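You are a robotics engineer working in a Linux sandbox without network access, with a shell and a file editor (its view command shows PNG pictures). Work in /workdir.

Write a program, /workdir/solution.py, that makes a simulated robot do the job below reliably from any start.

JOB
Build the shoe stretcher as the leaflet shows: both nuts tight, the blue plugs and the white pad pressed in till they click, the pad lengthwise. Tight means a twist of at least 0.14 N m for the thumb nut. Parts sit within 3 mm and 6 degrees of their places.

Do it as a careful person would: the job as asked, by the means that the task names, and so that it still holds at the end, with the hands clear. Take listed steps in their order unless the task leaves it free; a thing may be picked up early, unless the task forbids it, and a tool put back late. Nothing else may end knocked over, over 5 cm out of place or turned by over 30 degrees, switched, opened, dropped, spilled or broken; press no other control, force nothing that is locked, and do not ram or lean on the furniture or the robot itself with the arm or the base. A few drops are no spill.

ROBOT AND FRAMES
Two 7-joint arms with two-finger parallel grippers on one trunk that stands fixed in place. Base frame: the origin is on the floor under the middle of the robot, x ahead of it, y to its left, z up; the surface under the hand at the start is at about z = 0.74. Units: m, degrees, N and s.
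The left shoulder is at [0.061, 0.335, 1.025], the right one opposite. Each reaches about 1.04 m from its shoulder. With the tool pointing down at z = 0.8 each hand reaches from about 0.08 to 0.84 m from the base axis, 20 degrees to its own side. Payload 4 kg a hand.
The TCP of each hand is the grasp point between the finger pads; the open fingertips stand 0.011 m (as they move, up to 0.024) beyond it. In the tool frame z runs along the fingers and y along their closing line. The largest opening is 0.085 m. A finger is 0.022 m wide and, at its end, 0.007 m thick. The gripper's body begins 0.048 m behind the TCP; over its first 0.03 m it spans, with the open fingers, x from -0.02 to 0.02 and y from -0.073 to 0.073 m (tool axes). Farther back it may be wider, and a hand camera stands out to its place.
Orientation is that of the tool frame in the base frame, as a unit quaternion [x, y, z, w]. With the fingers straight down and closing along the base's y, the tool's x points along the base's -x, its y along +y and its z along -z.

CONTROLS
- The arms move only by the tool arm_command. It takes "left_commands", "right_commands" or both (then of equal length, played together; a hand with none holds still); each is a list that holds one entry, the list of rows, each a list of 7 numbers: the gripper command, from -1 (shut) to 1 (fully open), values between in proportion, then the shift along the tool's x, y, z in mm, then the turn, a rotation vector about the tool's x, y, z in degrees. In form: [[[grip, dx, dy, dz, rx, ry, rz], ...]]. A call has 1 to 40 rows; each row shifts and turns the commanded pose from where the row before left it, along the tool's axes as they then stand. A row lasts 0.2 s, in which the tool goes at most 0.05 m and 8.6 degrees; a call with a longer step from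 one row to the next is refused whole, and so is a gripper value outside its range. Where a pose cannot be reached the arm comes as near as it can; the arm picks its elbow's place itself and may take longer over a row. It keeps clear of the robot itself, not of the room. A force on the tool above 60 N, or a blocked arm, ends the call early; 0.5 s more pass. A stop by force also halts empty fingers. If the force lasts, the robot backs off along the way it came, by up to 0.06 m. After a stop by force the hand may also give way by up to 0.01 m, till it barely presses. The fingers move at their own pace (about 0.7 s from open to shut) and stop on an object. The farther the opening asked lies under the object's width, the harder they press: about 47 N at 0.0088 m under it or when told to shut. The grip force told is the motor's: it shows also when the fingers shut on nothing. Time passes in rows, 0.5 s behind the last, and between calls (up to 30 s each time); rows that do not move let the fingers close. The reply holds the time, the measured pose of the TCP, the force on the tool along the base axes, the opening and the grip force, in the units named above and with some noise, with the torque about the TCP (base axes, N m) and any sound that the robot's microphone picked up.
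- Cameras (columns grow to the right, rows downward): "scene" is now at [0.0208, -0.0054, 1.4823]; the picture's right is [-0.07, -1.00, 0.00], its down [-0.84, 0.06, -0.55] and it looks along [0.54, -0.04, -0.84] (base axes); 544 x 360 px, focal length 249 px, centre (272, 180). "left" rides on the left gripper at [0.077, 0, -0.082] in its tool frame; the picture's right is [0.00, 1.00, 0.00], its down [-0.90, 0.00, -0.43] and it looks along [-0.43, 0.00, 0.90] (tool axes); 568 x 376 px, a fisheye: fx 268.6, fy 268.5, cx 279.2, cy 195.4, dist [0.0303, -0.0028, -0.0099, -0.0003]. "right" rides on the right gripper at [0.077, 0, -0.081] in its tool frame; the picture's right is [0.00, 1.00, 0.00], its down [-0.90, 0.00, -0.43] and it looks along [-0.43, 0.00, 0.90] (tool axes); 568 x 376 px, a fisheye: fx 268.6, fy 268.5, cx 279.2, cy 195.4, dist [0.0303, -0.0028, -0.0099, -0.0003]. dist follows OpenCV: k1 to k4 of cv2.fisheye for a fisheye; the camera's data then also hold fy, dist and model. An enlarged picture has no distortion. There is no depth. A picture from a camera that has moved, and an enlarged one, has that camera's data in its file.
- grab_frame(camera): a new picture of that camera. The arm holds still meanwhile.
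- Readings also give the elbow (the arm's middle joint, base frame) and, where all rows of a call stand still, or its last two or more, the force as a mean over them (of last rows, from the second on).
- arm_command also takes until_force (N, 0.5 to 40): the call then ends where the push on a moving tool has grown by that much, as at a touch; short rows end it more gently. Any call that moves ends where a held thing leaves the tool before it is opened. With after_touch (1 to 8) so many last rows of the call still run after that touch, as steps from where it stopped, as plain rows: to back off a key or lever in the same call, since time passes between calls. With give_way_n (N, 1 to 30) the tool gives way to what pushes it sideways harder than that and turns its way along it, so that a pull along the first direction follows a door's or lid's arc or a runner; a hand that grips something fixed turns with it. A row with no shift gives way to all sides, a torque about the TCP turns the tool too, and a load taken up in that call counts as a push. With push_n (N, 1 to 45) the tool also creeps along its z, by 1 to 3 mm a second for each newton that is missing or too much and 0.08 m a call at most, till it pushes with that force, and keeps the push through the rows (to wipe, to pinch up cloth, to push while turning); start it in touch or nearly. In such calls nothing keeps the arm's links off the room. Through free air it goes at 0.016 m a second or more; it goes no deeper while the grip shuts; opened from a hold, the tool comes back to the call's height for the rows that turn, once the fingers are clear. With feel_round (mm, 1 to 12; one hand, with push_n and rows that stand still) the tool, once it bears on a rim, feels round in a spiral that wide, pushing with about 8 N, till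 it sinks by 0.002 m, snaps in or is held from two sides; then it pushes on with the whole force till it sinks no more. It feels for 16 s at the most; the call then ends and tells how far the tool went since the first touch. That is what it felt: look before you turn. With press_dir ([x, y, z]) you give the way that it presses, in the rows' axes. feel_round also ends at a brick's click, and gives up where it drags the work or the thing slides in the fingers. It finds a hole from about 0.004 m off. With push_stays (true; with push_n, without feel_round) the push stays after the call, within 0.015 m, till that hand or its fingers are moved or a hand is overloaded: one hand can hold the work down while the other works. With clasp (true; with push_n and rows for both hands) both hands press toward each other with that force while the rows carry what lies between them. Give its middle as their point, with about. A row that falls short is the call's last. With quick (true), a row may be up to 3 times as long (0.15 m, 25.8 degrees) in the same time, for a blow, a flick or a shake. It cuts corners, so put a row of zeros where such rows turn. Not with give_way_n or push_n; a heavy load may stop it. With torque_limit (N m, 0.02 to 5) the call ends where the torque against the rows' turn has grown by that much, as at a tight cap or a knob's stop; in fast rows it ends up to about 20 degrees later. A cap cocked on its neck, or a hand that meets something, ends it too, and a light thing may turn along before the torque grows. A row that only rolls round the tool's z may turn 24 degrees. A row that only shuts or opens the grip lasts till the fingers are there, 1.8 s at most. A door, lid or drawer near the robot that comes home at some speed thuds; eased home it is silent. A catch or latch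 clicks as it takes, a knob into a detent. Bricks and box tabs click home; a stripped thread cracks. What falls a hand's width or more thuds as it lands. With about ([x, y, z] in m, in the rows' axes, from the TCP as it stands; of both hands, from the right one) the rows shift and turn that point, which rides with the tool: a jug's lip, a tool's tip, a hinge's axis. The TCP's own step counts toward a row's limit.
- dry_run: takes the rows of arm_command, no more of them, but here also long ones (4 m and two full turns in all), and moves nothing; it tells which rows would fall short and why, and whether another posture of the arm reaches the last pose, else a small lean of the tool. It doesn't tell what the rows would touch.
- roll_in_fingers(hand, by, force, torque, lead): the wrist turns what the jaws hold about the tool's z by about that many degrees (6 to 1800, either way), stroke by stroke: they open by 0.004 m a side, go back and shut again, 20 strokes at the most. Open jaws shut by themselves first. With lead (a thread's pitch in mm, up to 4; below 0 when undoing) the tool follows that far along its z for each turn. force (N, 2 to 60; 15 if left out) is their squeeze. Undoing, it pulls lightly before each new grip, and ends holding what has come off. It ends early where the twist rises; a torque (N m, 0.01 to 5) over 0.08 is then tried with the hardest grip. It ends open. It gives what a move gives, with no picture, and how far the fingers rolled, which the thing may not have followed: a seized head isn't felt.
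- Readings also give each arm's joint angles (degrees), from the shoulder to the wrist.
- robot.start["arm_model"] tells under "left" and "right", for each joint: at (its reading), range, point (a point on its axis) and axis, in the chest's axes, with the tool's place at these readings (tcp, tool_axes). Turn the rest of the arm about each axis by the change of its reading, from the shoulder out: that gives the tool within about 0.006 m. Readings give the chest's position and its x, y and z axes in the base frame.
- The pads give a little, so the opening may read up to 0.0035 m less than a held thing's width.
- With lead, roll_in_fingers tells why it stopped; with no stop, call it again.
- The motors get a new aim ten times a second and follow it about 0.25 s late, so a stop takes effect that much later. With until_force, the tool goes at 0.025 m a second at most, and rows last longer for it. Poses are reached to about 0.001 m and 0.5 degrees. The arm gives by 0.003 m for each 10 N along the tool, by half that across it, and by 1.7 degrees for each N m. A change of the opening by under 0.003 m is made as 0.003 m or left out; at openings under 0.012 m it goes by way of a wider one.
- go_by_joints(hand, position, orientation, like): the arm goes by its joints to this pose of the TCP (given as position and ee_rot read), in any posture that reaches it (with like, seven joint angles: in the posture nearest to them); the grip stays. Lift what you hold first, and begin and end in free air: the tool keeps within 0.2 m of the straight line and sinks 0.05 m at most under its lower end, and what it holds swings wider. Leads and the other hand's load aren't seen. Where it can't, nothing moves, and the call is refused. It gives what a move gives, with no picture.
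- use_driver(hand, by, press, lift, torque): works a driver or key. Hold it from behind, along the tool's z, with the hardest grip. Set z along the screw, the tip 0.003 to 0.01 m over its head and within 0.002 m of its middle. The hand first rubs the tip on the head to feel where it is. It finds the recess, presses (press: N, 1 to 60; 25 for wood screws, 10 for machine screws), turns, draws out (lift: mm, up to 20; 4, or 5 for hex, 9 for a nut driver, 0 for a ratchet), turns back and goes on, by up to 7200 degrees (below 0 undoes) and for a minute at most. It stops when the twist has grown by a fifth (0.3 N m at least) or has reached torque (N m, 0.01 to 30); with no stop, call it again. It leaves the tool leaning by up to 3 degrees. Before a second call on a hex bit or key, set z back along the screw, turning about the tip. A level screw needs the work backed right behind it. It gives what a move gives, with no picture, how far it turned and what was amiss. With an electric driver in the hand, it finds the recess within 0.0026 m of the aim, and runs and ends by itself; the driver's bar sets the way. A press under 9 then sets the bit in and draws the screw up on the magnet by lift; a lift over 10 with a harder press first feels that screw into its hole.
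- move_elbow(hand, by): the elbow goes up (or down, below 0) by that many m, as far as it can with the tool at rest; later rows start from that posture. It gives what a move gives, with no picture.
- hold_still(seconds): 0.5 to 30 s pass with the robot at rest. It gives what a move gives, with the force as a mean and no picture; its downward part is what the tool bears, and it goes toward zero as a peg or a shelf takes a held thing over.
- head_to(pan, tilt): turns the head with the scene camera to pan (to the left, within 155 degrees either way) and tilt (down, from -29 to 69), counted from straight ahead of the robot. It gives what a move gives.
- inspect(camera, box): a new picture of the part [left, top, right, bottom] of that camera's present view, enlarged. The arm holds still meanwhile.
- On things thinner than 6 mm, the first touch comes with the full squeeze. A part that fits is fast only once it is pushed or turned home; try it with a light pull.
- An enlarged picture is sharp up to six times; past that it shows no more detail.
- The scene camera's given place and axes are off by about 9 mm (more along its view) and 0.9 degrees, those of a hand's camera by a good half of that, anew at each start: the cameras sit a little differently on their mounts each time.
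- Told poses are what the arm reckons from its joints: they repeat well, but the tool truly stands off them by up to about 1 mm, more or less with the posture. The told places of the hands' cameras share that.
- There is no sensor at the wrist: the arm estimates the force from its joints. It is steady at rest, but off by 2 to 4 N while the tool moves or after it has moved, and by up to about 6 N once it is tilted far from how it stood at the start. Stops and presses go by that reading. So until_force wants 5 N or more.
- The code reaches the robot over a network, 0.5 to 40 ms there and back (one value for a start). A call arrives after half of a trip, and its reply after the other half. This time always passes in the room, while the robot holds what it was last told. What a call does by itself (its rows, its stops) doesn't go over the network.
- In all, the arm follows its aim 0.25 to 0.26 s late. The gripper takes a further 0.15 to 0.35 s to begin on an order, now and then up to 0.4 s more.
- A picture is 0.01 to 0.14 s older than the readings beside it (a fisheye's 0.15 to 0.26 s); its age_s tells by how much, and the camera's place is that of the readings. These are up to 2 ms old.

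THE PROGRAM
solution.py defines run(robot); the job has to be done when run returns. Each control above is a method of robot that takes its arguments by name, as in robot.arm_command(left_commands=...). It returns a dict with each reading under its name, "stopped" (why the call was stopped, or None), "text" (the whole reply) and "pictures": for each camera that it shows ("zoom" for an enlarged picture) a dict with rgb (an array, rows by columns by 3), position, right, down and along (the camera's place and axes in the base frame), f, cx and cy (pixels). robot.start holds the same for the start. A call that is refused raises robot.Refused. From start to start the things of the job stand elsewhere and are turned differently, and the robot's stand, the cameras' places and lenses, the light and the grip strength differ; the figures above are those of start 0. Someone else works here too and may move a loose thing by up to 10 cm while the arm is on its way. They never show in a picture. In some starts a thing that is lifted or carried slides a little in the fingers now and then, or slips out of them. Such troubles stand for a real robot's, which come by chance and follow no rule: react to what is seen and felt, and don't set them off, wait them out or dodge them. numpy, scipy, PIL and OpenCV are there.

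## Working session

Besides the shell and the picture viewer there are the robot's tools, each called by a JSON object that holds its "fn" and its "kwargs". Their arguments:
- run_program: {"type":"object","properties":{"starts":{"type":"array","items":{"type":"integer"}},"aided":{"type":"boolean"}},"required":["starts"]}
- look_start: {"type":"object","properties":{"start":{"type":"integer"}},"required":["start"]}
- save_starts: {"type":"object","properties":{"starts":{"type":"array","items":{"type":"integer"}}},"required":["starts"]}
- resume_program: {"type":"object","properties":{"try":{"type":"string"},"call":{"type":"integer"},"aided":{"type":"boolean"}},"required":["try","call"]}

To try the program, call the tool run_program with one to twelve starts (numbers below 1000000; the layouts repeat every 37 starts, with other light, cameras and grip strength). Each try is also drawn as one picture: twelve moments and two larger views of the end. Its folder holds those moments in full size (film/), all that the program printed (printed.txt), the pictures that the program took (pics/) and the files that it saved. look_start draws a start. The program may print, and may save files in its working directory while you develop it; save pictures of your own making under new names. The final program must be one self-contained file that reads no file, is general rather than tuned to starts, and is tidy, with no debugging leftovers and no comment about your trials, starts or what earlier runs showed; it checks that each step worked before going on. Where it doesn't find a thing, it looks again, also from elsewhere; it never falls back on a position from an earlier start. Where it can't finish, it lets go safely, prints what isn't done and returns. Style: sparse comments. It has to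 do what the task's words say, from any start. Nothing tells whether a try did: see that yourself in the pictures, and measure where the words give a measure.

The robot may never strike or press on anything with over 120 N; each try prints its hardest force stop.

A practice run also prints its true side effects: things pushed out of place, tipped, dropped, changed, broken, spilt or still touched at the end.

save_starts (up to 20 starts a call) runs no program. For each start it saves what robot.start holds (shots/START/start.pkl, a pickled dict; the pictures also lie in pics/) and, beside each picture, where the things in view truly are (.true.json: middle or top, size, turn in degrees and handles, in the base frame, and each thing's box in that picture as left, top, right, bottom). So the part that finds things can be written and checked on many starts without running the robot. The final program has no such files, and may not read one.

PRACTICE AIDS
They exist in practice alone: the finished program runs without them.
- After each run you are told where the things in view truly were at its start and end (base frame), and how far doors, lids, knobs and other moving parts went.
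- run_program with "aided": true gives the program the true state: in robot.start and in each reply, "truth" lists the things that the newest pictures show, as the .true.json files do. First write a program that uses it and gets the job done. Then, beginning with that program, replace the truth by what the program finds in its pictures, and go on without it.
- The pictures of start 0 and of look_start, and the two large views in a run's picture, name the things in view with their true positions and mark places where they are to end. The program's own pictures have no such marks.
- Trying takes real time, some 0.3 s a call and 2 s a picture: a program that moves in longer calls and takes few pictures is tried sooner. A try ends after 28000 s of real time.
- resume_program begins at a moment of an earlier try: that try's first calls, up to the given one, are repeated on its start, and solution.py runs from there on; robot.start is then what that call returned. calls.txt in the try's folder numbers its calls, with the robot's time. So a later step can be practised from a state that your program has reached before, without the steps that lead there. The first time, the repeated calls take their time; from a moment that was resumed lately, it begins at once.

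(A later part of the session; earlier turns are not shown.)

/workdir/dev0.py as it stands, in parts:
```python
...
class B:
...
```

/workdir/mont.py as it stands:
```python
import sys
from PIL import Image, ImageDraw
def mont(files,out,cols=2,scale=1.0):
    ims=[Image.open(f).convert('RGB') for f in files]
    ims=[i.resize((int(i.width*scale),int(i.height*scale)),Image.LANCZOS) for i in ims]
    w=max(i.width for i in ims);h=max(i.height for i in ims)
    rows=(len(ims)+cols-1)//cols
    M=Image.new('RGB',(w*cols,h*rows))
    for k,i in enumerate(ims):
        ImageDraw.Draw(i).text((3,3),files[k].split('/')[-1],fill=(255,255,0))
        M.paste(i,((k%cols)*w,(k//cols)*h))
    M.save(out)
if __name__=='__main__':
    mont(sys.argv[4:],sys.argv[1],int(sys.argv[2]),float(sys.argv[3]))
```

View /workdir/v/a.png

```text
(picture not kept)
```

View /workdir/v/b.png

```text
The path /workdir/v/b.png does not exist. Please provide a valid path.
```

```bash
cd /workdir; f=(runs/004_start0/pics/*zoom.png); python3 mont.py v/b.png 4 0.75 ${f[@]:9:10} runs/004_start0/pics/05*_right.png
```

```text
(no output)
```

View /workdir/v/b.png

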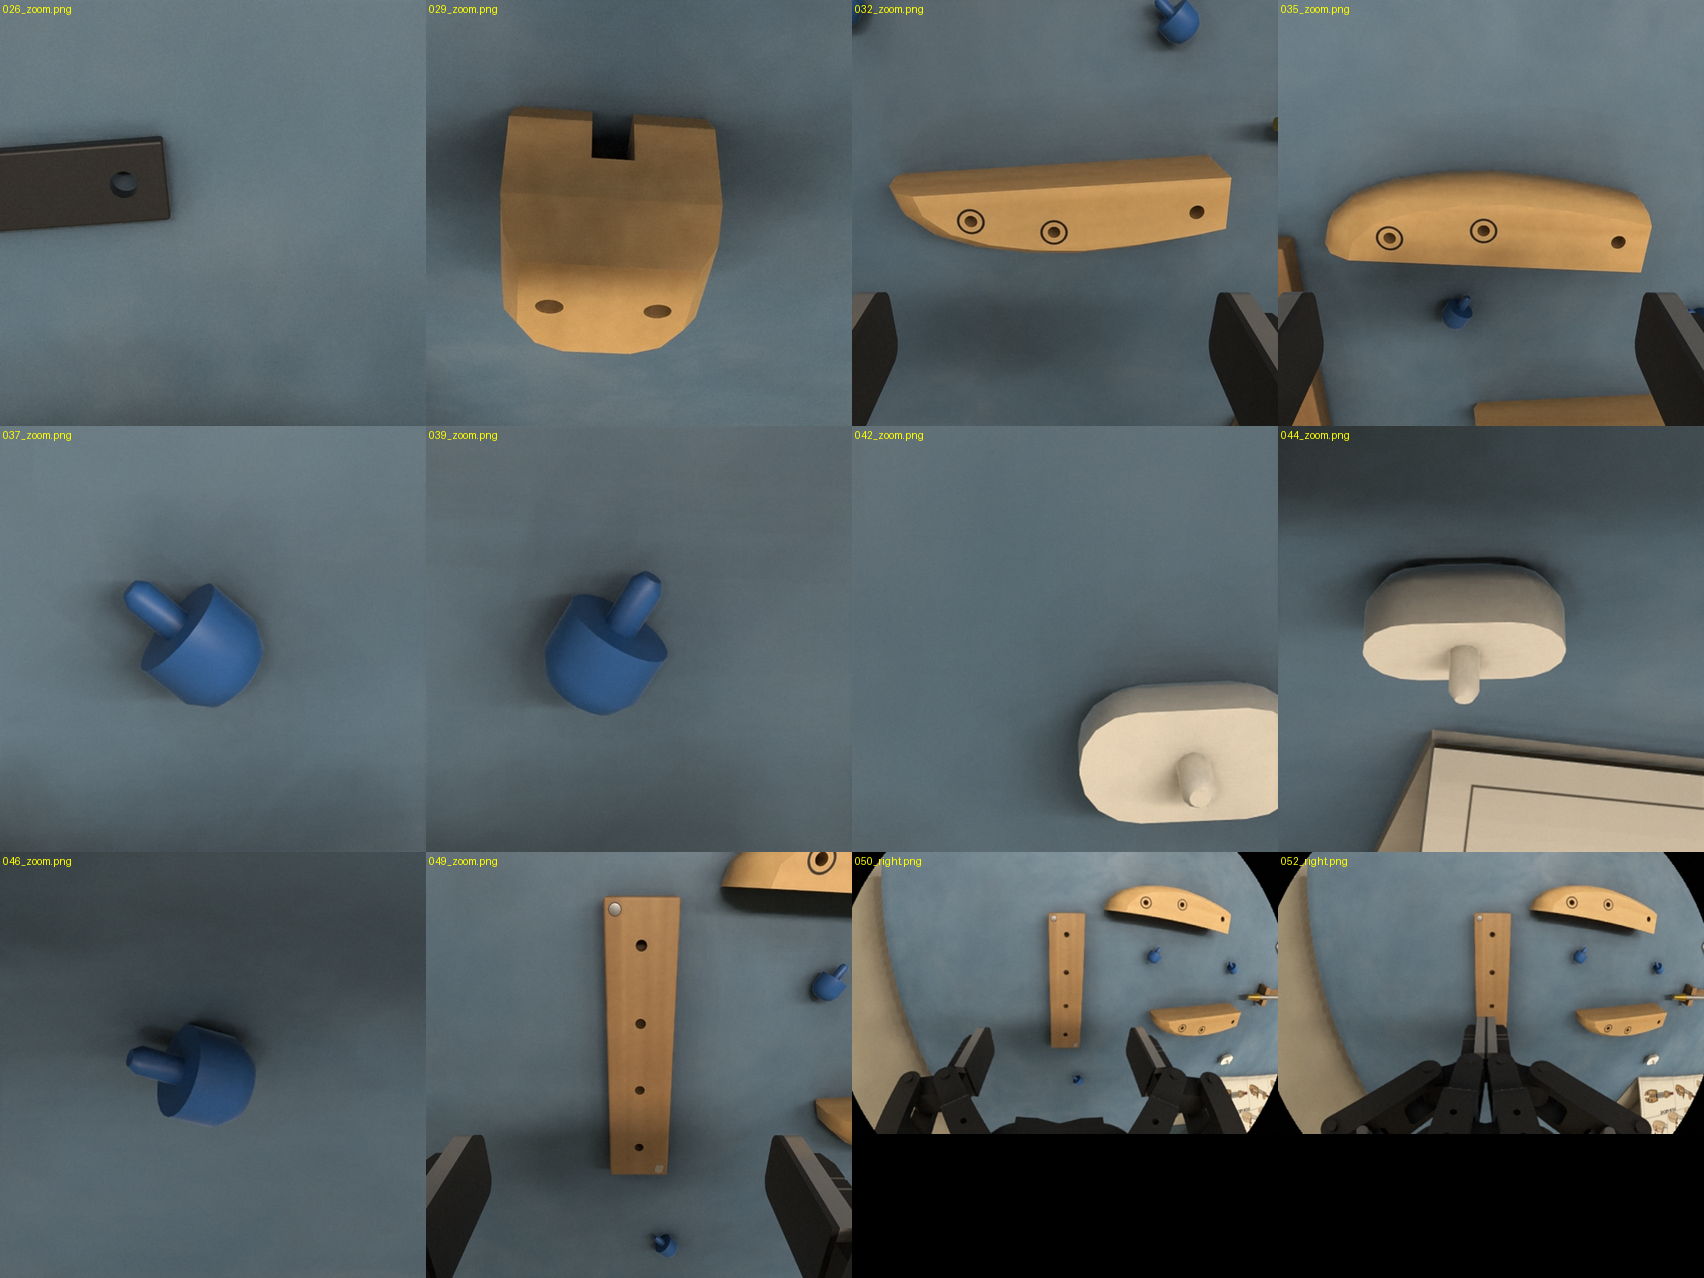

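```bash
cd /workdir; mkdir -p src
cat > src/a_base.py <<'EOF'
import itertools

import cv2
import numpy as np
from scipy import ndimage
from scipy.spatial import ConvexHull, cKDTree
from scipy.spatial.transform import Rotation

# Lengths are in mm, angles in degrees; poses are 4 x 4 matrices.
TABLE = 740.0
HANDS = ("left", "right")
X, Y, Z = np.eye(3)


class Trouble(Exception):
    pass


def unit(v):
    v = np.asarray(v, float)
    return v / np.maximum(np.linalg.norm(v, axis=-1, keepdims=True), 1e-12)


def shift(x=0.0, y=0.0, z=0.0):
    T = np.eye(4)
    T[:3, 3] = x, y, z
    return T


def turn(axis, degrees=1.0):
    T = np.eye(4)
    T[:3, :3] = cv2.Rodrigues(np.radians(np.asarray(axis, float) * degrees))[0]
    return T


def frame(origin, y, z):
    T = shift(*origin)
    T[:3, :3] = np.column_stack([np.cross(y, z), y, z])
    return T


def inv(T):
    return np.linalg.inv(T)


def apply(T, points):
    return np.asarray(points, float) @ T[:3, :3].T + T[:3, 3]


def rotvec(T):
    return Rotation.from_matrix(T[:3, :3]).as_rotvec(degrees=True)


def gap(A, B):
    return np.linalg.norm(A[:3, 3] - B[:3, 3]), np.linalg.norm(rotvec(inv(A) @ B))


def angle(a, b):
    return np.degrees(np.arccos(np.clip(unit(a) @ unit(b), -1, 1)))


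def swing(a, b):
    return turn(unit(np.cross(a, b)), angle(a, b))


def heading(v):
    return np.degrees(np.arctan2(v[1], v[0]))


def wrap(degrees):
    return (degrees + 180) % 360 - 180


def pointing_down(position, yaw):
    return shift(*position) @ turn(Z, yaw) @ turn(X, 180)


EOF
cat > /tmp/k.py <<'EOF'
exec(open('src/a_base.py').read())
import pickle
np.set_printoptions(precision=3,suppress=True)
for s in (0,5):
  d=pickle.load(open(f'shots/{s}/start.pkl','rb'))
  for h in HANDS:
    m=d['arm_model'][h]; T=np.eye(4)
    for q,p,a in zip(m['at'],m['point'],m['axis']):
        p=np.array(p)*1000
        print(apply(T,p).round(1),T[:3,:3]@a)
        T=T@shift(*p)@turn(unit(a),-q)@shift(*-p)
    print(apply(T,np.array(m['tcp'])*1000),(T[:3,:3]@np.array(m['tool_axes']).T).round(2).tolist())
for s in range(20):
  d=pickle.load(open(f'shots/{s}/start.pkl','rb'))
  o=[]
  for h in HANDS:
    T=shift(*np.array(d[h+'_position'])*1000);T[:3,:3]=Rotation.from_quat(d[h+'_ee_rot']).as_matrix()
    p=d['pictures'][h]
    o+=[T[:3,3].round(0),apply(inv(T),p['position']*1000).round(1),p['f'],p['cx'],p['cy']]
  print(s,d['chest position'],d['pictures']['scene']['f'],*o)
EOF
python3 /tmp/k.py
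```

```text
[  60.   330.  -128.4] [ 0.  0. -1.]
[ 60.  335.4   0. ] [-0.  1.  0.]
[ 60.  341.8 210.4] [ 0. -0.  1.]
[ 60.  335.4 420.7] [ 0.  1. -0.]
[ 60.  329.  629.1] [-0.  0.  1.]
[ 59.9 328.9 735.1] [ 0.  1. -0.]
[ 59.9 328.7 902.6] [-0.  0.  1.]
[  59.906  328.666 1044.575] [[-1.0, -0.0, -0.0], [0.0, -1.0, 0.0], [-0.0, 0.0, 1.0]]
[  60.  -330.  -128.4] [0. 0. 1.]
[  60.  -335.4    0. ] [0. 1. 0.]
[  60.  -341.7  210.4] [-0. -0. -1.]
[  60.1 -335.4  420.7] [ 0.  1. -0.]
[  60.  -328.9  629.1] [ 0. -0. -1.]
[  60.  -328.8  735. ] [ 0.  1. -0.]
[  60.  -328.6  902.5] [-0. -0. -1.]
[  60.081 -328.583 1044.511] [[-1.0, -0.0, 0.0], [0.0, -1.0, 0.0], [0.0, 0.0, 1.0]]
[  60.   330.  -128.4] [ 0.  0. -1.]
[ 60.  335.4   0. ] [-0.  1.  0.]
[ 60.  341.8 210.4] [0. 0. 1.]
[ 60.  335.4 420.8] [ 0.  1. -0.]
[ 60.1 329.  629.2] [0. 0. 1.]
[ 60.1 328.8 735.1] [ 0.  1. -0.]
[ 60.1 328.7 902.6] [-0.  0.  1.]
[  60.138  328.647 1044.567] [[-1.0, -0.0, -0.0], [0.0, -1.0, 0.0], [-0.0, 0.0, 1.0]]
[  60.  -330.  -128.4] [0. 0. 1.]
[  60.  -335.4    0. ] [-0.  1.  0.]
[  60.  -341.8  210.4] [ 0.  0. -1.]
[  60.  -335.4  420.7] [-0.  1.  0.]
[  60.  -329.1  629.2] [ 0.  0. -1.]
[  60.  -328.9  735. ] [-0.  1.  0.]
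[  59.9 -328.8  902.5] [ 0.  0. -1.]
[  59.869 -328.83  1044.547] [[-1.0, -0.0, -0.0], [0.0, -1.0, -0.0], [-0.0, -0.0, 1.0]]
0 [0.0, 0.0001, 1.0247] 248.8 [ 446.  113. 1076.] [ 77.2  -0.6 -81.7] 268.6 279.2 195.4 [ 553. -364.  990.] [ 76.9   0.7 -81.5] 268.6 279.2 195.4
1 [0.0002, 0.0, 1.0247] 261.7 [ 513.  177. 1011.] [ 76.1   0.5 -81.4] 268.6 279.2 195.4 [ 496. -222. 1049.] [ 77.   -0.6 -81.7] 268.6 279.2 195.4
2 [0.0001, -0.0, 1.0249] 236.6 [497. 219. 982.] [ 75.5   0.4 -81.9] 268.6 279.2 195.4 [ 511. -185.  988.] [ 77.   -0.5 -81.7] 268.6 279.2 195.4
3 [-0.0001, 0.0002, 1.0247] 203.2 [ 429.  166. 1070.] [ 76.    0.8 -81.9] 268.6 279.2 195.4 [ 559. -308.  990.] [ 77.2  -0.6 -81.8] 268.6 279.2 195.4
4 [-0.0, -0.0001, 1.0248] 218.4 [ 521.  154. 1015.] [ 77.5  -0.5 -81.7] 268.6 279.2 195.4 [ 497. -219. 1012.] [ 76.7   0.4 -81.7] 268.6 279.2 195.4
5 [0.0, 0.0, 1.0248] 277.4 [511. 183. 997.] [ 77.8  -1.1 -81.8] 268.6 279.2 195.4 [ 517. -168. 1017.] [ 76.6   0.6 -81.9] 268.6 279.2 195.4
6 [-0.0001, 0.0002, 1.0249] 248.5 [ 514.  176. 1012.] [ 76.1  -1.2 -81.6] 268.6 279.2 195.4 [ 481. -252. 1011.] [ 77.5   0.  -81.9] 268.6 279.2 195.4
7 [-0.0001, 0.0, 1.0246] 241.1 [ 444.  122. 1087.] [ 77.9   0.1 -81.7] 268.6 279.2 195.4 [ 560. -399. 1001.] [ 76.2   0.1 -81.5] 268.6 279.2 195.4
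8 [0.0, -0.0, 1.0248] 266.1 [ 510.  188. 1017.] [ 77.8   0.5 -81.5] 268.6 279.2 195.4 [ 520. -350. 1017.] [ 76.3  -0.3 -81.7] 268.6 279.2 195.4
9 [-0.0001, 0.0001, 1.025] 208.7 [ 448.  105. 1045.] [ 75.7  -0.4 -81.8] 268.6 279.2 195.4 [ 463. -286. 1040.] [ 75.7  -0.  -78.1] 268.6 279.2 195.4
10 [-0.0002, -0.0001, 1.025] 205.2 [572. 383. 996.] [ 75.4  -0.3 -81.6] 268.6 279.2 195.4 [ 453.  -80. 1059.] [ 77.2   0.1 -81.6] 268.6 279.2 195.4
11 [0.0001, 0.0001, 1.0249] 280.5 [ 505.  201. 1021.] [ 76.   -0.6 -81.7] 268.6 279.2 195.4 [ 475. -266. 1051.] [ 77.2  -0.  -81.7] 268.6 279.2 195.4
12 [-0.0001, 0.0, 1.0247] 244.5 [ 433.  156. 1058.] [ 75.8  -0.8 -81.9] 268.6 279.2 195.4 [ 498. -219. 1050.] [ 77.7   0.2 -81.5] 268.6 279.2 195.4
13 [-0.0001, -0.0, 1.0247] 214.4 [ 514.  177. 1034.] [ 76.3   1.4 -81.9] 268.6 279.2 195.4 [ 509. -191. 1001.] [ 76.9  -0.4 -81.7] 268.6 279.2 195.4
14 [0.0, -0.0001, 1.0248] 209.3 [527. 133. 987.] [ 76.1   0.2 -81.5] 268.6 279.2 195.4 [ 459. -291. 1048.] [ 76.9  -0.5 -81.7] 268.6 279.2 195.4
15 [0.0, -0.0, 1.0248] 258.0 [ 513.  179. 1016.] [ 76.7   1.  -81.6] 268.6 279.2 195.4 [ 460. -289. 1027.] [ 76.9  -0.6 -81.3] 268.6 279.2 195.4
16 [-0.0001, 0.0003, 1.0248] 222.4 [ 486.  243. 1026.] [ 77.8  -1.  -81.4] 268.6 279.2 195.4 [ 440. -133. 1054.] [ 76.8   0.9 -81.7] 268.6 279.2 195.4
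17 [-0.0, 0.0001, 1.0249] 209.4 [ 472.  269. 1026.] [ 75.8  -1.  -78.7] 268.6 279.2 195.4 [ 452.  -81. 1057.] [ 77.    0.4 -81.7] 268.6 279.2 195.4
18 [-0.0002, 0.0, 1.0249] 265.4 [ 498.  217. 1021.] [ 77.8   0.3 -81.7] 268.6 279.2 195.4 [ 437. -144. 1080.] [ 76.6  -0.2 -81.3] 268.6 279.2 195.4
19 [-0.0, -0.0, 1.0247] 204.9 [ 463.  285. 1052.] [ 78.   -0.2 -81.6] 268.6 279.2 195.4 [ 495. -224.  989.] [ 76.2   0.2 -81.6] 268.6 279.2 195.4
```

```bash
cd /workdir; cat > src/b_kin.py <<'EOF'
# ---------------------------------------------------------------- arms

UPPER_ARM, FOREARM, WRIST = 420.8, 314.3, 309.5
LIMITS = np.array([175.0, 126.0, 175.0, 145.0, 175.0, 117.0, 175.0])
SIDE = {"left": 1, "right": -1}
JOINT_SIGNS = {"left": np.array([-1, 1, 1, 1, 1, 1, 1]), "right": np.array([1, 1, -1, 1, -1, 1, -1])}
SWIVELS = np.arange(-100.0, 101.0, 5.0)


def shoulder(hand):
    return np.array([60.0, 330.0 * SIDE[hand], 1024.8])


def zyz(R, sign):
    return np.degrees(np.stack([np.arctan2(sign * R[:, 1, 2], sign * R[:, 0, 2]),
                                sign * np.arccos(np.clip(R[:, 2, 2], -1, 1)),
                                np.arctan2(sign * R[:, 2, 1], -sign * R[:, 2, 0])], 1))


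def postures(hand, T):
    """Joint angles that give tool pose T, for each elbow swivel, with a cost (inf where unusable)."""
    S = shoulder(hand)
    span = T[:3, 3] - WRIST * T[:3, 2] - S
    d = np.linalg.norm(span)
    n = len(SWIVELS)
    if not 265 < d < 724:
        return np.zeros((n, 7)), np.full(n, np.inf)
    u = span / d
    up = unit(Z - u * u[2])
    out = np.outer(np.cos(np.radians(SWIVELS)), up) + np.outer(np.sin(np.radians(SWIVELS)), np.cross(up, u) * SIDE[hand])
    along = (d * d + UPPER_ARM ** 2 - FOREARM ** 2) / (2 * d)
    elbow = u * along + out * np.sqrt(UPPER_ARM ** 2 - along ** 2)
    upper, fore = elbow / UPPER_ARM, (span - elbow) / FOREARM
    hinge = unit(np.cross(upper, fore))
    bend = np.degrees(np.arccos((upper * fore).sum(1)))
    R3 = np.stack([np.cross(hinge, upper), hinge, upper], 2)
    R4 = np.stack([np.cross(hinge, fore), hinge, fore], 2)
    wrist = zyz(R4.transpose(0, 2, 1) @ (T[:3, :3] * [-1, -1, 1]), 1)
    q = np.column_stack([zyz(R3, 1), bend, wrist]) * JOINT_SIGNS[hand]
    room = LIMITS - np.abs(q)
    elbow += S
    cost = ((SWIVELS - 10) / 50) ** 2 + (np.clip(1 - room / 30, 0, None) ** 2).sum(1) * 3 + (max(d - 680, 0) / 35) ** 2
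    cost += np.clip(1 - q[:, [1, 5]] / 25, 0, None).sum(1) ** 2 * 4
    bad = (room.min(1) < 6) | (elbow[:, 2] < TABLE + 230) | (elbow[:, 1] * SIDE[hand] > 700)
    bad |= (elbow[:, 1] * SIDE[hand] < 170) & (elbow[:, 0] < 220)
    return q, np.where(bad, np.inf, cost)


def strain(hand, T):
    return postures(hand, T)[1].min()


def best_posture(hand, T):
    q, cost = postures(hand, T)
    return q[cost.argmin()]


EOF
cat > /tmp/exp.py <<'EOF'
import pickle
np.set_printoptions(precision=2,suppress=True,linewidth=200)
class B:
    def __init__(s, robot):
        s.robot=robot; s.r=robot.start; s.g={'left':1.0,'right':1.0}; s.log=[]
    def pose(s,h):
        T=shift(*np.array(s.r[h+'_position'])*1000); T[:3,:3]=Rotation.from_quat(s.r[h+'_ee_rot']).as_matrix(); return T
    def rows(s,h,T,n=None):
        T0=s.pose(h); rv=rotvec(inv(T0)@T); dp=T[:3,3]-T0[:3,3]
        n = n or int(max(np.linalg.norm(dp)/45, np.linalg.norm(rv)/8))+1
        return [[s.g[h]]+list((T0@turn(rv,i/n))[:3,:3].T@dp/n)+list(rv/n) for i in range(n)]
    def rep(s,h,T,tag):
        print(tag,h,s.r['clock'],'err',s.pose(h)[:3,3]-T[:3,3],rotvec(inv(T)@s.pose(h)),'dq',(np.array(s.r[h+'_joint angles'])-best_posture(h,T)).round(0),s.r['stopped'],s.r[h+'_force'])
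    def move(s,h,T,n=None,**kw):
        s.r=s.robot.arm_command(**{h+'_commands':[s.rows(h,T,n)]},**kw); s.rep(h,T,'move')
    def still(s,h,n=1):
        s.r=s.robot.arm_command(**{h+'_commands':[[[s.g[h]]+[0]*6]*n]})
    def jump(s,h,T):
        try:
            s.r=s.robot.go_by_joints(hand=h,position=list(T[:3,3]/1000),orientation=list(Rotation.from_matrix(T[:3,:3]).as_quat()),like=list(best_posture(h,T)))
            s.rep(h,T,'jump')
        except s.robot.Refused as e: print('REFUSED',e,strain(h,T))
    def grip(s,h,g,n=1):
        s.g[h]=g; s.still(h,n)
        print('grip',g,s.r[h+'_width'],s.r[h+'_grip_force'])
    def zoom(s,h,u,v,half,tag):
        r=s.robot.inspect(camera=h,box=[int(u-half),int(v-half),int(u+half),int(v+half)])
        s.log.append((tag,h,s.pose(h),s.r[h+'_width'],r['pictures']['zoom']))
        return r
EOF
cat src/a_base.py src/b_kin.py /tmp/exp.py > solution.py; cp /tmp/exp.py exp_base.py; cat >> solution.py <<'EOF'
def run(robot):
    b=B(robot)
    b.jump('left',pointing_down([420,350,1000],90))
    h='right'
    T=pointing_down([380,-300,900],-90)
    b.jump(h,T)
    for i in range(3):
        b.still(h); b.rep(h,T,'still')
    T=shift(40,30,-50)@T
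    b.move(h,T)
    for i in range(3):
        b.still(h); b.rep(h,T,'still')
    b.move(h,T);b.move(h,T)
    r=b.zoom(h,150,285,65,'f'); print(r.keys())
    b.zoom(h,405,285,65,'f')
    b.zoom(h,280,215,160,'f')
    b.grip(h,-0.2); b.still(h,2)
    b.zoom(h,280,275,90,'f')
    b.grip(h,-1); b.still(h,2)
    b.zoom(h,280,262,50,'f')
    b.grip(h,1)
    for p,yaw in (([600,-300,900],0),([600,-300,900],120),([400,-200,850],-120),([400,0,850],90),([650,-400,850],0)):
        b.jump(h,pointing_down(p,yaw))
    print(b.r['text'])
    for p,yaw in (([600,-300,900],0),([600,-300,900],120),([500,-300,900],0),([400,-200,850],-120),([400,-100,850],0),([400,0,850],90),([650,-400,850],0)):
        b.move(h,pointing_down(p,yaw))
    print(robot.dry_run(right_commands=[b.rows(h,pointing_down([900,-400,850],0))])['text'])
    pickle.dump(b.log,open('log.pkl','wb'))
EOF
```

```text
(no output)
```

{"fn": "run_program", "kwargs": {"starts": [0]}}

```text
start 0: the program ran to its end; ended at 94 s after 34 calls; force stops 0; side effects: none; picture: runs/005_start0/film.png
truly, at the start (base frame, m): stretcher bar middle [0.427, 0.01, 0.771], turned -33.0 degrees; stretcher spindle middle [0.616, 0.0, 0.76], turned -90.0 degrees; left toe half middle [0.661, -0.275, 0.757], turned -86.0 degrees; right toe half middle [0.499, -0.352, 0.757], turned -93.0 degrees; heel block middle [0.822, 0.349, 0.763], turned 174.0 degrees; link plate middle [0.769, 0.158, 0.742], turned 4.0 degrees; spacer ring middle [0.72, 0.289, 0.744], turned -63.0 degrees; spacer ring middle [0.406, 0.332, 0.744], turned -111.0 degrees; thumb nut middle [0.402, 0.406, 0.746], turned 115.0 degrees; thumb nut middle [0.56, 0.142, 0.746], turned 176.0 degrees; pressure plug middle [0.777, -0.454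, 0.748], turned -48.0 degrees; pressure plug middle [0.572, -0.223, 0.748], turned -42.0 degrees; pressure plug middle [0.565, -0.364, 0.748], turned -120.0 degrees; instep pad middle [0.761, -0.145, 0.752], turned -87.0 degrees
truly, at the end (base frame, m): stretcher bar middle [0.427, 0.01, 0.771], turned -33.0 degrees; stretcher spindle middle [0.616, 0.0, 0.76], turned -90.0 degrees; left toe half middle [0.661, -0.275, 0.757], turned -86.0 degrees; right toe half middle [0.499, -0.352, 0.757], turned -93.0 degrees; heel block middle [0.822, 0.349, 0.763], turned 174.0 degrees; link plate middle [0.769, 0.158, 0.742], turned 4.0 degrees; spacer ring middle [0.72, 0.289, 0.744], turned -63.0 degrees; spacer ring middle [0.406, 0.332, 0.744], turned -111.0 degrees; thumb nut middle [0.402, 0.406, 0.746], turned 115.0 degrees; thumb nut middle [0.56, 0.142, 0.746], turned 176.0 degrees; pressure plug middle [0.777, -0.454, 0.748], turned -48.0 degrees; pressure plug middle [0.572, -0.223, 0.748], turned -42.0 degrees; pressure plug middle [0.565, -0.364, 0.748], turned -120.0 degrees; instep pad middle [0.761, -0.145, 0.752], turned -87.0 degrees
8  0.1] [-0.32 -0.    0.32] dq [-18.   8. -27.  -1.  21.   7. -20.] None [0.0, -0.5, 0.6]
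dict_keys(['stopped', 'text', '2.79 times; it has an f, cx and cy of its own', 'pictures'])
grip -0.2 0.034 0.1
grip -1 0.0 37.8
grip 1 0.0853 0.1
jump right 39.1 err [-0.2  0.   0.1] [-0.23  0.    0.  ] dq [ 0.  0.  0. -0.  0.  0. -0.] None [-0.7, -0.4, 0.7]
jump right 45.8 err [-0.4 -0.5  0. ] [ 0.1  -0.06  0.26] dq [-1.  1. -2. -0.  1.  0. -1.] None [0.8, 0.6, -0.1]
jump right 58.9 err [ 0.4 -0.2  0.3] [ 0.   0.  -0.1] dq [ 2. -0.  3.  0. -2.  0.  3.] None [0.3, -0.2, 0.3]
jump right 68.3 err [ 0.   0.3 -0.4] [ 0.16 -0.16  0.08] dq [-1.  1. -1. -1.  1.  0. -1.] None [-0.1, -1.2, 1.3]
jump right 71.0 err [-0.2 -0.7 -0.4] [0.23 0.11 0.11] dq [-0.  0. -1. -0.  0. -0. -0.] None [-0.6, -0.2, 0.8]
clock: 71.0
left_position: [0.4201, 0.3498, 1.0]
left_ee_rot: [0.708, 0.706, -0.001, -0.002]
left_force: [0.8, -0.3, 1.2]
left_torque: [-0.12, 0.11, 0.11]
left_width: 0.0853
left_grip_force: 0.0
left_joint angles: [-53.3, 23.0, -68.3, 102.5, 22.8, 70.3, -111.2]
left_elbow: [0.148, 0.4631, 1.414]
right_position: [0.6498, -0.4007, 0.8496]
right_ee_rot: [1.0, -0.001, 0.001, -0.002]
right_force: [-0.6, -0.2, 0.8]
right_torque: [0.09, 0.03, -0.05]
right_width: 0.0853
right_grip_force: 0.0
right_joint angles: [-13.6, 49.4, -13.5, 68.6, 11.3, 63.2, -0.5]
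right_elbow: [0.3681, -0.41, 1.2991]
chest position: [0.0, 0.0001, 1.0247]
chest axes: [[1.0, -0.0001, 0.0], [0.0001, 1.0, 0.0], [0.0, 0.0, 1.0]]
head pan, tilt: [-4.0, 57.0]
move right 72.2 err [-0.4  0.2  0.1] [-0.57 -0.    0.11] dq [ 1.  0.  1. -0. -0. -0.  0.] None [-0.2, -0.1, 0.5]
move right 75.9 err [0.4 0.6 0.3] [-0.03  0.41 -0.1 ] dq [-14.   7. -29.  -2.  21.   6. -15.] None [0.9, 0.3, 0.3]
move right 79.8 err [ 0.   0.4 -0.3] [-0.11  0.   -0.23] dq [ 3.  0.  4. -0. -2. -0.  2.] None [1.1, -0.1, -0.1]
move right 83.5 err [ 0.   0.1 -0.2] [ 0.   -0.    0.16] dq [ 12.   0.  16.   1. -10.   1.  11.] None [0.9, -0.1, 1.0]
move right 87.2 err [ 0.  -0.3  0.5] [-0.11  0.11 -0.23] dq [ 1.  0.  2. -1. -1. -0.  1.] None [-0.3, -1.1, 0.6]
move right 90.1 err [0.  0.1 0.8] [-0.16 -0.    0.16] dq [-14.   6. -24.  -1.  20.   6. -17.] None [0.3, -0.6, 0.5]
move right 93.7 err [-0.1  0.8 -1.9] [ 0.23 -0.23  0.11] dq [-3.  1. -6. -1.  5.  1. -3.] None [-0.1, 0.9, 0.2]
right hand would fall short: row 4, 5, 6 (row 4: joint 4 at its end (1 is at the shoulder); short by 0.037 m and 0.0 degrees; no clear posture reaches the last pose from here)
```

```bash
cd /workdir; d=$(ls -d runs/* | tail -1); ls $d; head -24 $d/printed.txt; python3 mont.py v/a.png 3 1 $d/pics/*zoom.png
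```

```text
calls.txt
film
film.png
log.pkl
pics
printed.txt
solution.py
jump left 13.5 err [0.3 0.  0. ] [0.24 0.08 0.16] dq [ 5. -1.  8. -2. -2. -1.  3.] None [1.1, -1.0, 1.2]
jump right 19.1 err [ 0.3 -0.4 -0.2] [-0.08  0.08 -0.16] dq [ 4.  0.  6. -1. -1. -1.  3.] None [-0.1, -0.2, 1.0]
still right 19.8 err [ 0.4 -0.3 -0.3] [-0.16  0.   -0.16] dq [ 4.  0.  6. -1. -1. -1.  3.] None [-0.2, -0.4, 0.9]
still right 20.5 err [ 0.4 -0.3 -0.3] [-0.16  0.   -0.16] dq [ 4.  0.  6. -1. -1. -1.  3.] None [0.1, -0.3, 1.0]
still right 21.2 err [ 0.4 -0.3 -0.3] [-0.16  0.   -0.16] dq [ 4.  0.  6. -1. -1. -1.  3.] None [-0.1, -0.5, 1.0]
move right 22.2 err [0.4 0.4 0.3] [ 0.    0.   -0.16] dq [-18.   8. -27.  -1.  21.   7. -21.] None [0.3, -0.1, 0.1]
still right 22.9 err [0.  0.4 0.1] [0.16 0.   0.  ] dq [-18.   8. -27.  -1.  21.   6. -21.] None [-0.1, -0.7, -0.1]
still right 23.7 err [-0.1  0.4  0. ] [ 0.16  0.   -0.08] dq [-18.   8. -27.  -1.  21.   6. -21.] None [-0.1, -0.7, -0.1]
still right 24.4 err [-0.1  0.4  0. ] [ 0.16  0.   -0.08] dq [-18.   8. -27.  -1.  21.   6. -21.] None [-0.1, -0.6, -0.1]
move right 25.1 err [-0.1  0.4  0. ] [ 0.16  0.   -0.08] dq [-18.   8. -27.  -1.  21.   6. -21.] None [0.1, -0.6, -0.2]
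move right 25.8 err [ 0.2 -0.8  0.1] [-0.32 -0.    0.32] dq [-18.   8. -27.  -1.  21.   7. -20.] None [0.0, -0.5, 0.6]
dict_keys(['stopped', 'text', '2.79 times; it has an f, cx and cy of its own', 'pictures'])
grip -0.2 0.034 0.1
grip -1 0.0 37.8
grip 1 0.0853 0.1
jump right 39.1 err [-0.2  0.   0.1] [-0.23  0.    0.  ] dq [ 0.  0.  0. -0.  0.  0. -0.] None [-0.7, -0.4, 0.7]
jump right 45.8 err [-0.4 -0.5  0. ] [ 0.1  -0.06  0.26] dq [-1.  1. -2. -0.  1.  0. -1.] None [0.8, 0.6, -0.1]
jump right 58.9 err [ 0.4 -0.2  0.3] [ 0.   0.  -0.1] dq [ 2. -0.  3.  0. -2.  0.  3.] None [0.3, -0.2, 0.3]
jump right 68.3 err [ 0.   0.3 -0.4] [ 0.16 -0.16  0.08] dq [-1.  1. -1. -1.  1.  0. -1.] None [-0.1, -1.2, 1.3]
jump right 71.0 err [-0.2 -0.7 -0.4] [0.23 0.11 0.11] dq [-0.  0. -1. -0.  0. -0. -0.] None [-0.6, -0.2, 0.8]
clock: 71.0
left_position: [0.4201, 0.3498, 1.0]
left_ee_rot: [0.708, 0.706, -0.001, -0.002]
left_force: [0.8, -0.3, 1.2]
```

View /workdir/v/a.png

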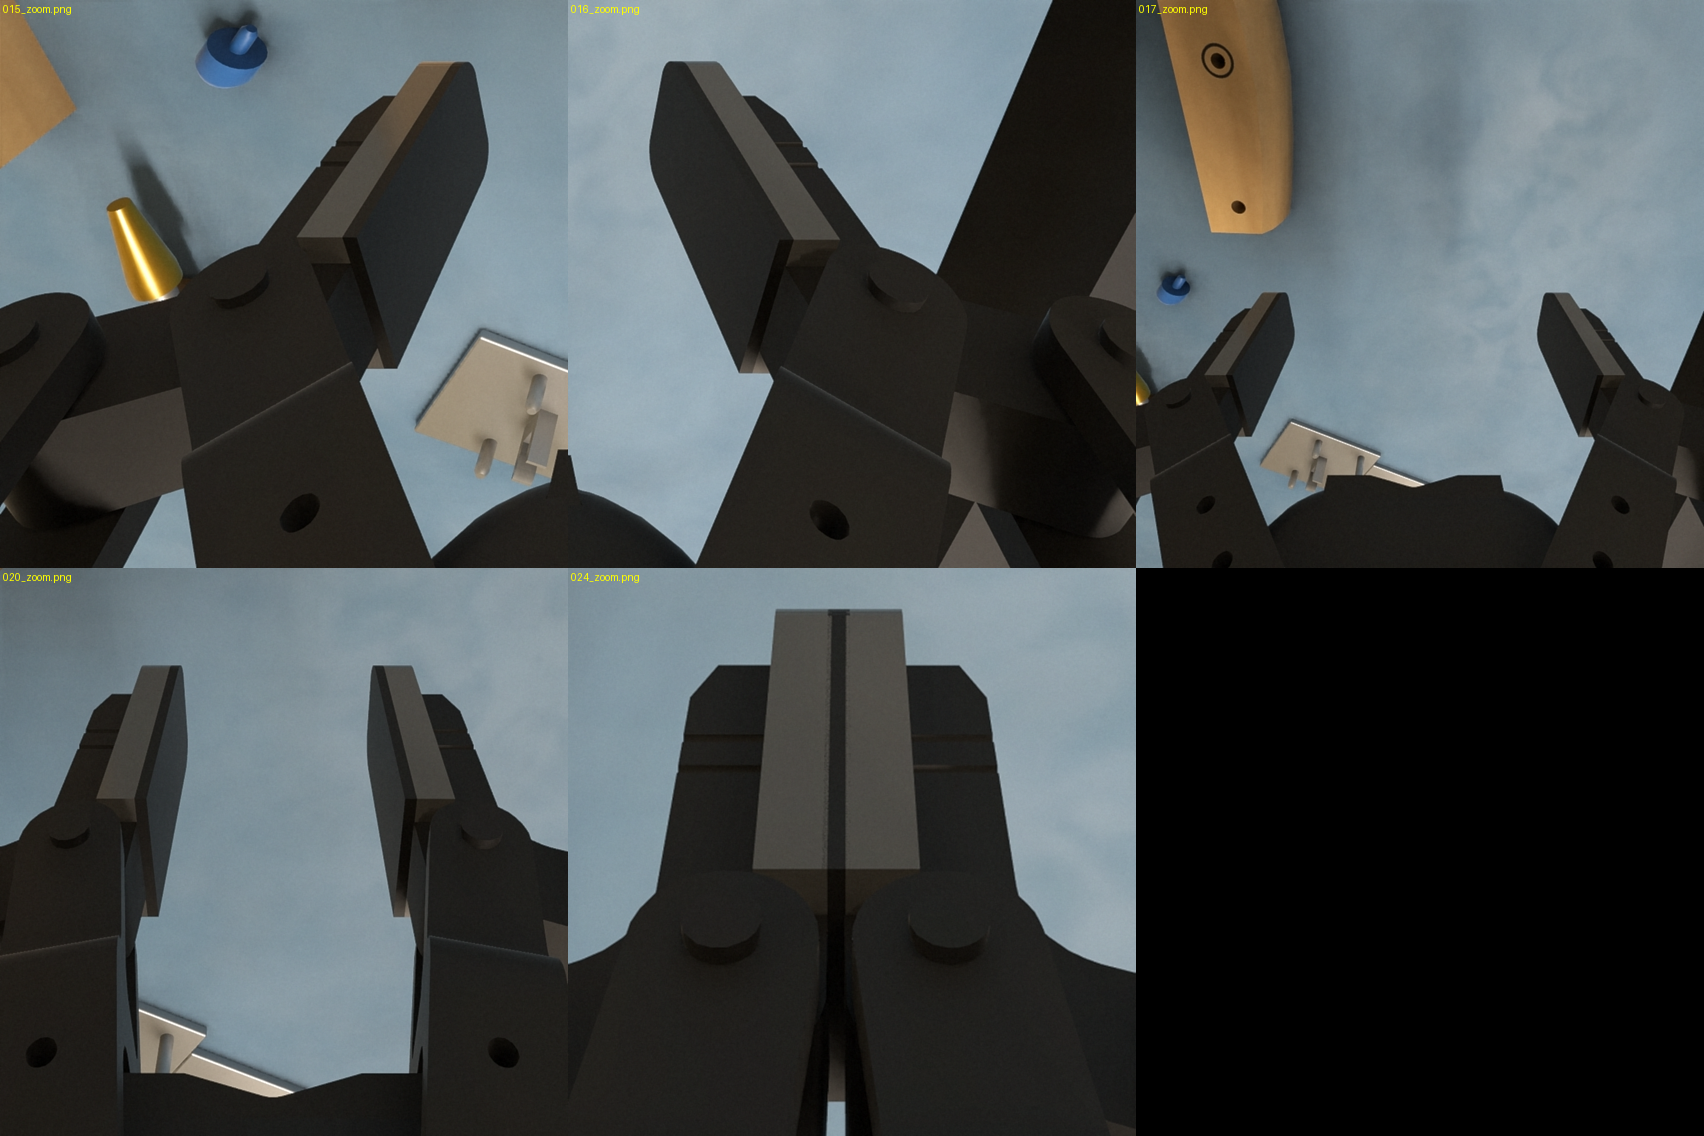

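```bash
cd /workdir; cat runs/005_start0/pics/015_zoom.json runs/005_start0/pics/017_zoom.json; echo; cat >> exp_base.py <<'EOF'
    def look(s,h,tgt,R,dist,half,tag,off=10):
        M=frame([77,0,-81.7],unit([-0.9028,0,-0.43]),unit([-0.43,0,0.9028]))
        d=turn(Y,-off)[:3,2]
        T=R.copy(); T[:3,3]=np.array(tgt)-R[:3,:3]@(M[:3,3]+d*dist)
        if not np.isfinite(strain(h,T)): print('skip',tag); return
        if abs(best_posture(h,T)-s.r[h+'_joint angles']).max()>100:
            s.move(h,shift(0,0,max(0,920-s.pose(h)[2,3]))@s.pose(h)); s.jump(h,shift(0,0,max(0,920-T[2,3]))@T)
        s.move(h,T); s.still(h,2)
        s.zoom(h,279,195+268.6*np.radians(off-25.5),max(20,268.6*np.arctan(half/dist)),tag)
    def fingers(s,h):
        s.grip(h,1,2)
        s.zoom(h,160,278,48,'f'); s.zoom(h,398,278,48,'f')
        s.grip(h,-0.3); s.still(h,2)
        s.zoom(h,279,270,70,'f')
        s.grip(h,1)
EOF
cat src/a_base.py src/b_kin.py exp_base.py > solution.py; cat >> solution.py <<'EOF'
def run(robot):
    b=B(robot)
    tr={t['name']:t for t in robot.start['truth']} if isinstance(robot.start['truth'],list) else print(robot.start['truth'])
    b.move('left',pointing_down([420,420,1050],180))
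    h='right'
    b.jump(h,pointing_down([560,-300,900],0))
    b.fingers(h)
    t=tr['right toe half']; c=np.array(t['centre'])*1000+[0,0,17]
    for yaw,tx,ty,dist in ((0,0,0,170),(0,0,0,300),(0,25,0,200),(0,-25,0,200),(0,0,25,200),(0,0,-25,200),(60,0,0,170),(120,0,0,170),(160,0,0,200),(60,0,0,250),(-20,0,0,170),(-90,0,0,170),(-150,0,0,170)):
        b.look(h,c,pointing_down([0,0,0],yaw)@turn(X,tx)@turn(Y,ty),dist,85,'toe',off=15)
    pickle.dump((tr,robot.start,b.log),open('log.pkl','wb'))
EOF
```

```text
{"position": [0.4203, -0.3475, 0.9314], "right": [-1.0, 0.0053, 0.0052], "down": [0.007, 0.9021, 0.4315], "along": [-0.0023, 0.4315, -0.9021], "f": 748.3, "cx": 750.3, "cy": -50.1, "age_s": 0.189}{"position": [0.4203, -0.3475, 0.9314], "right": [-1.0, 0.0052, 0.0051], "down": [0.0069, 0.9021, 0.4315], "along": [-0.0023, 0.4315, -0.9021], "f": 352.4, "cx": 281.9, "cy": 239.5, "age_s": 0.185}
```

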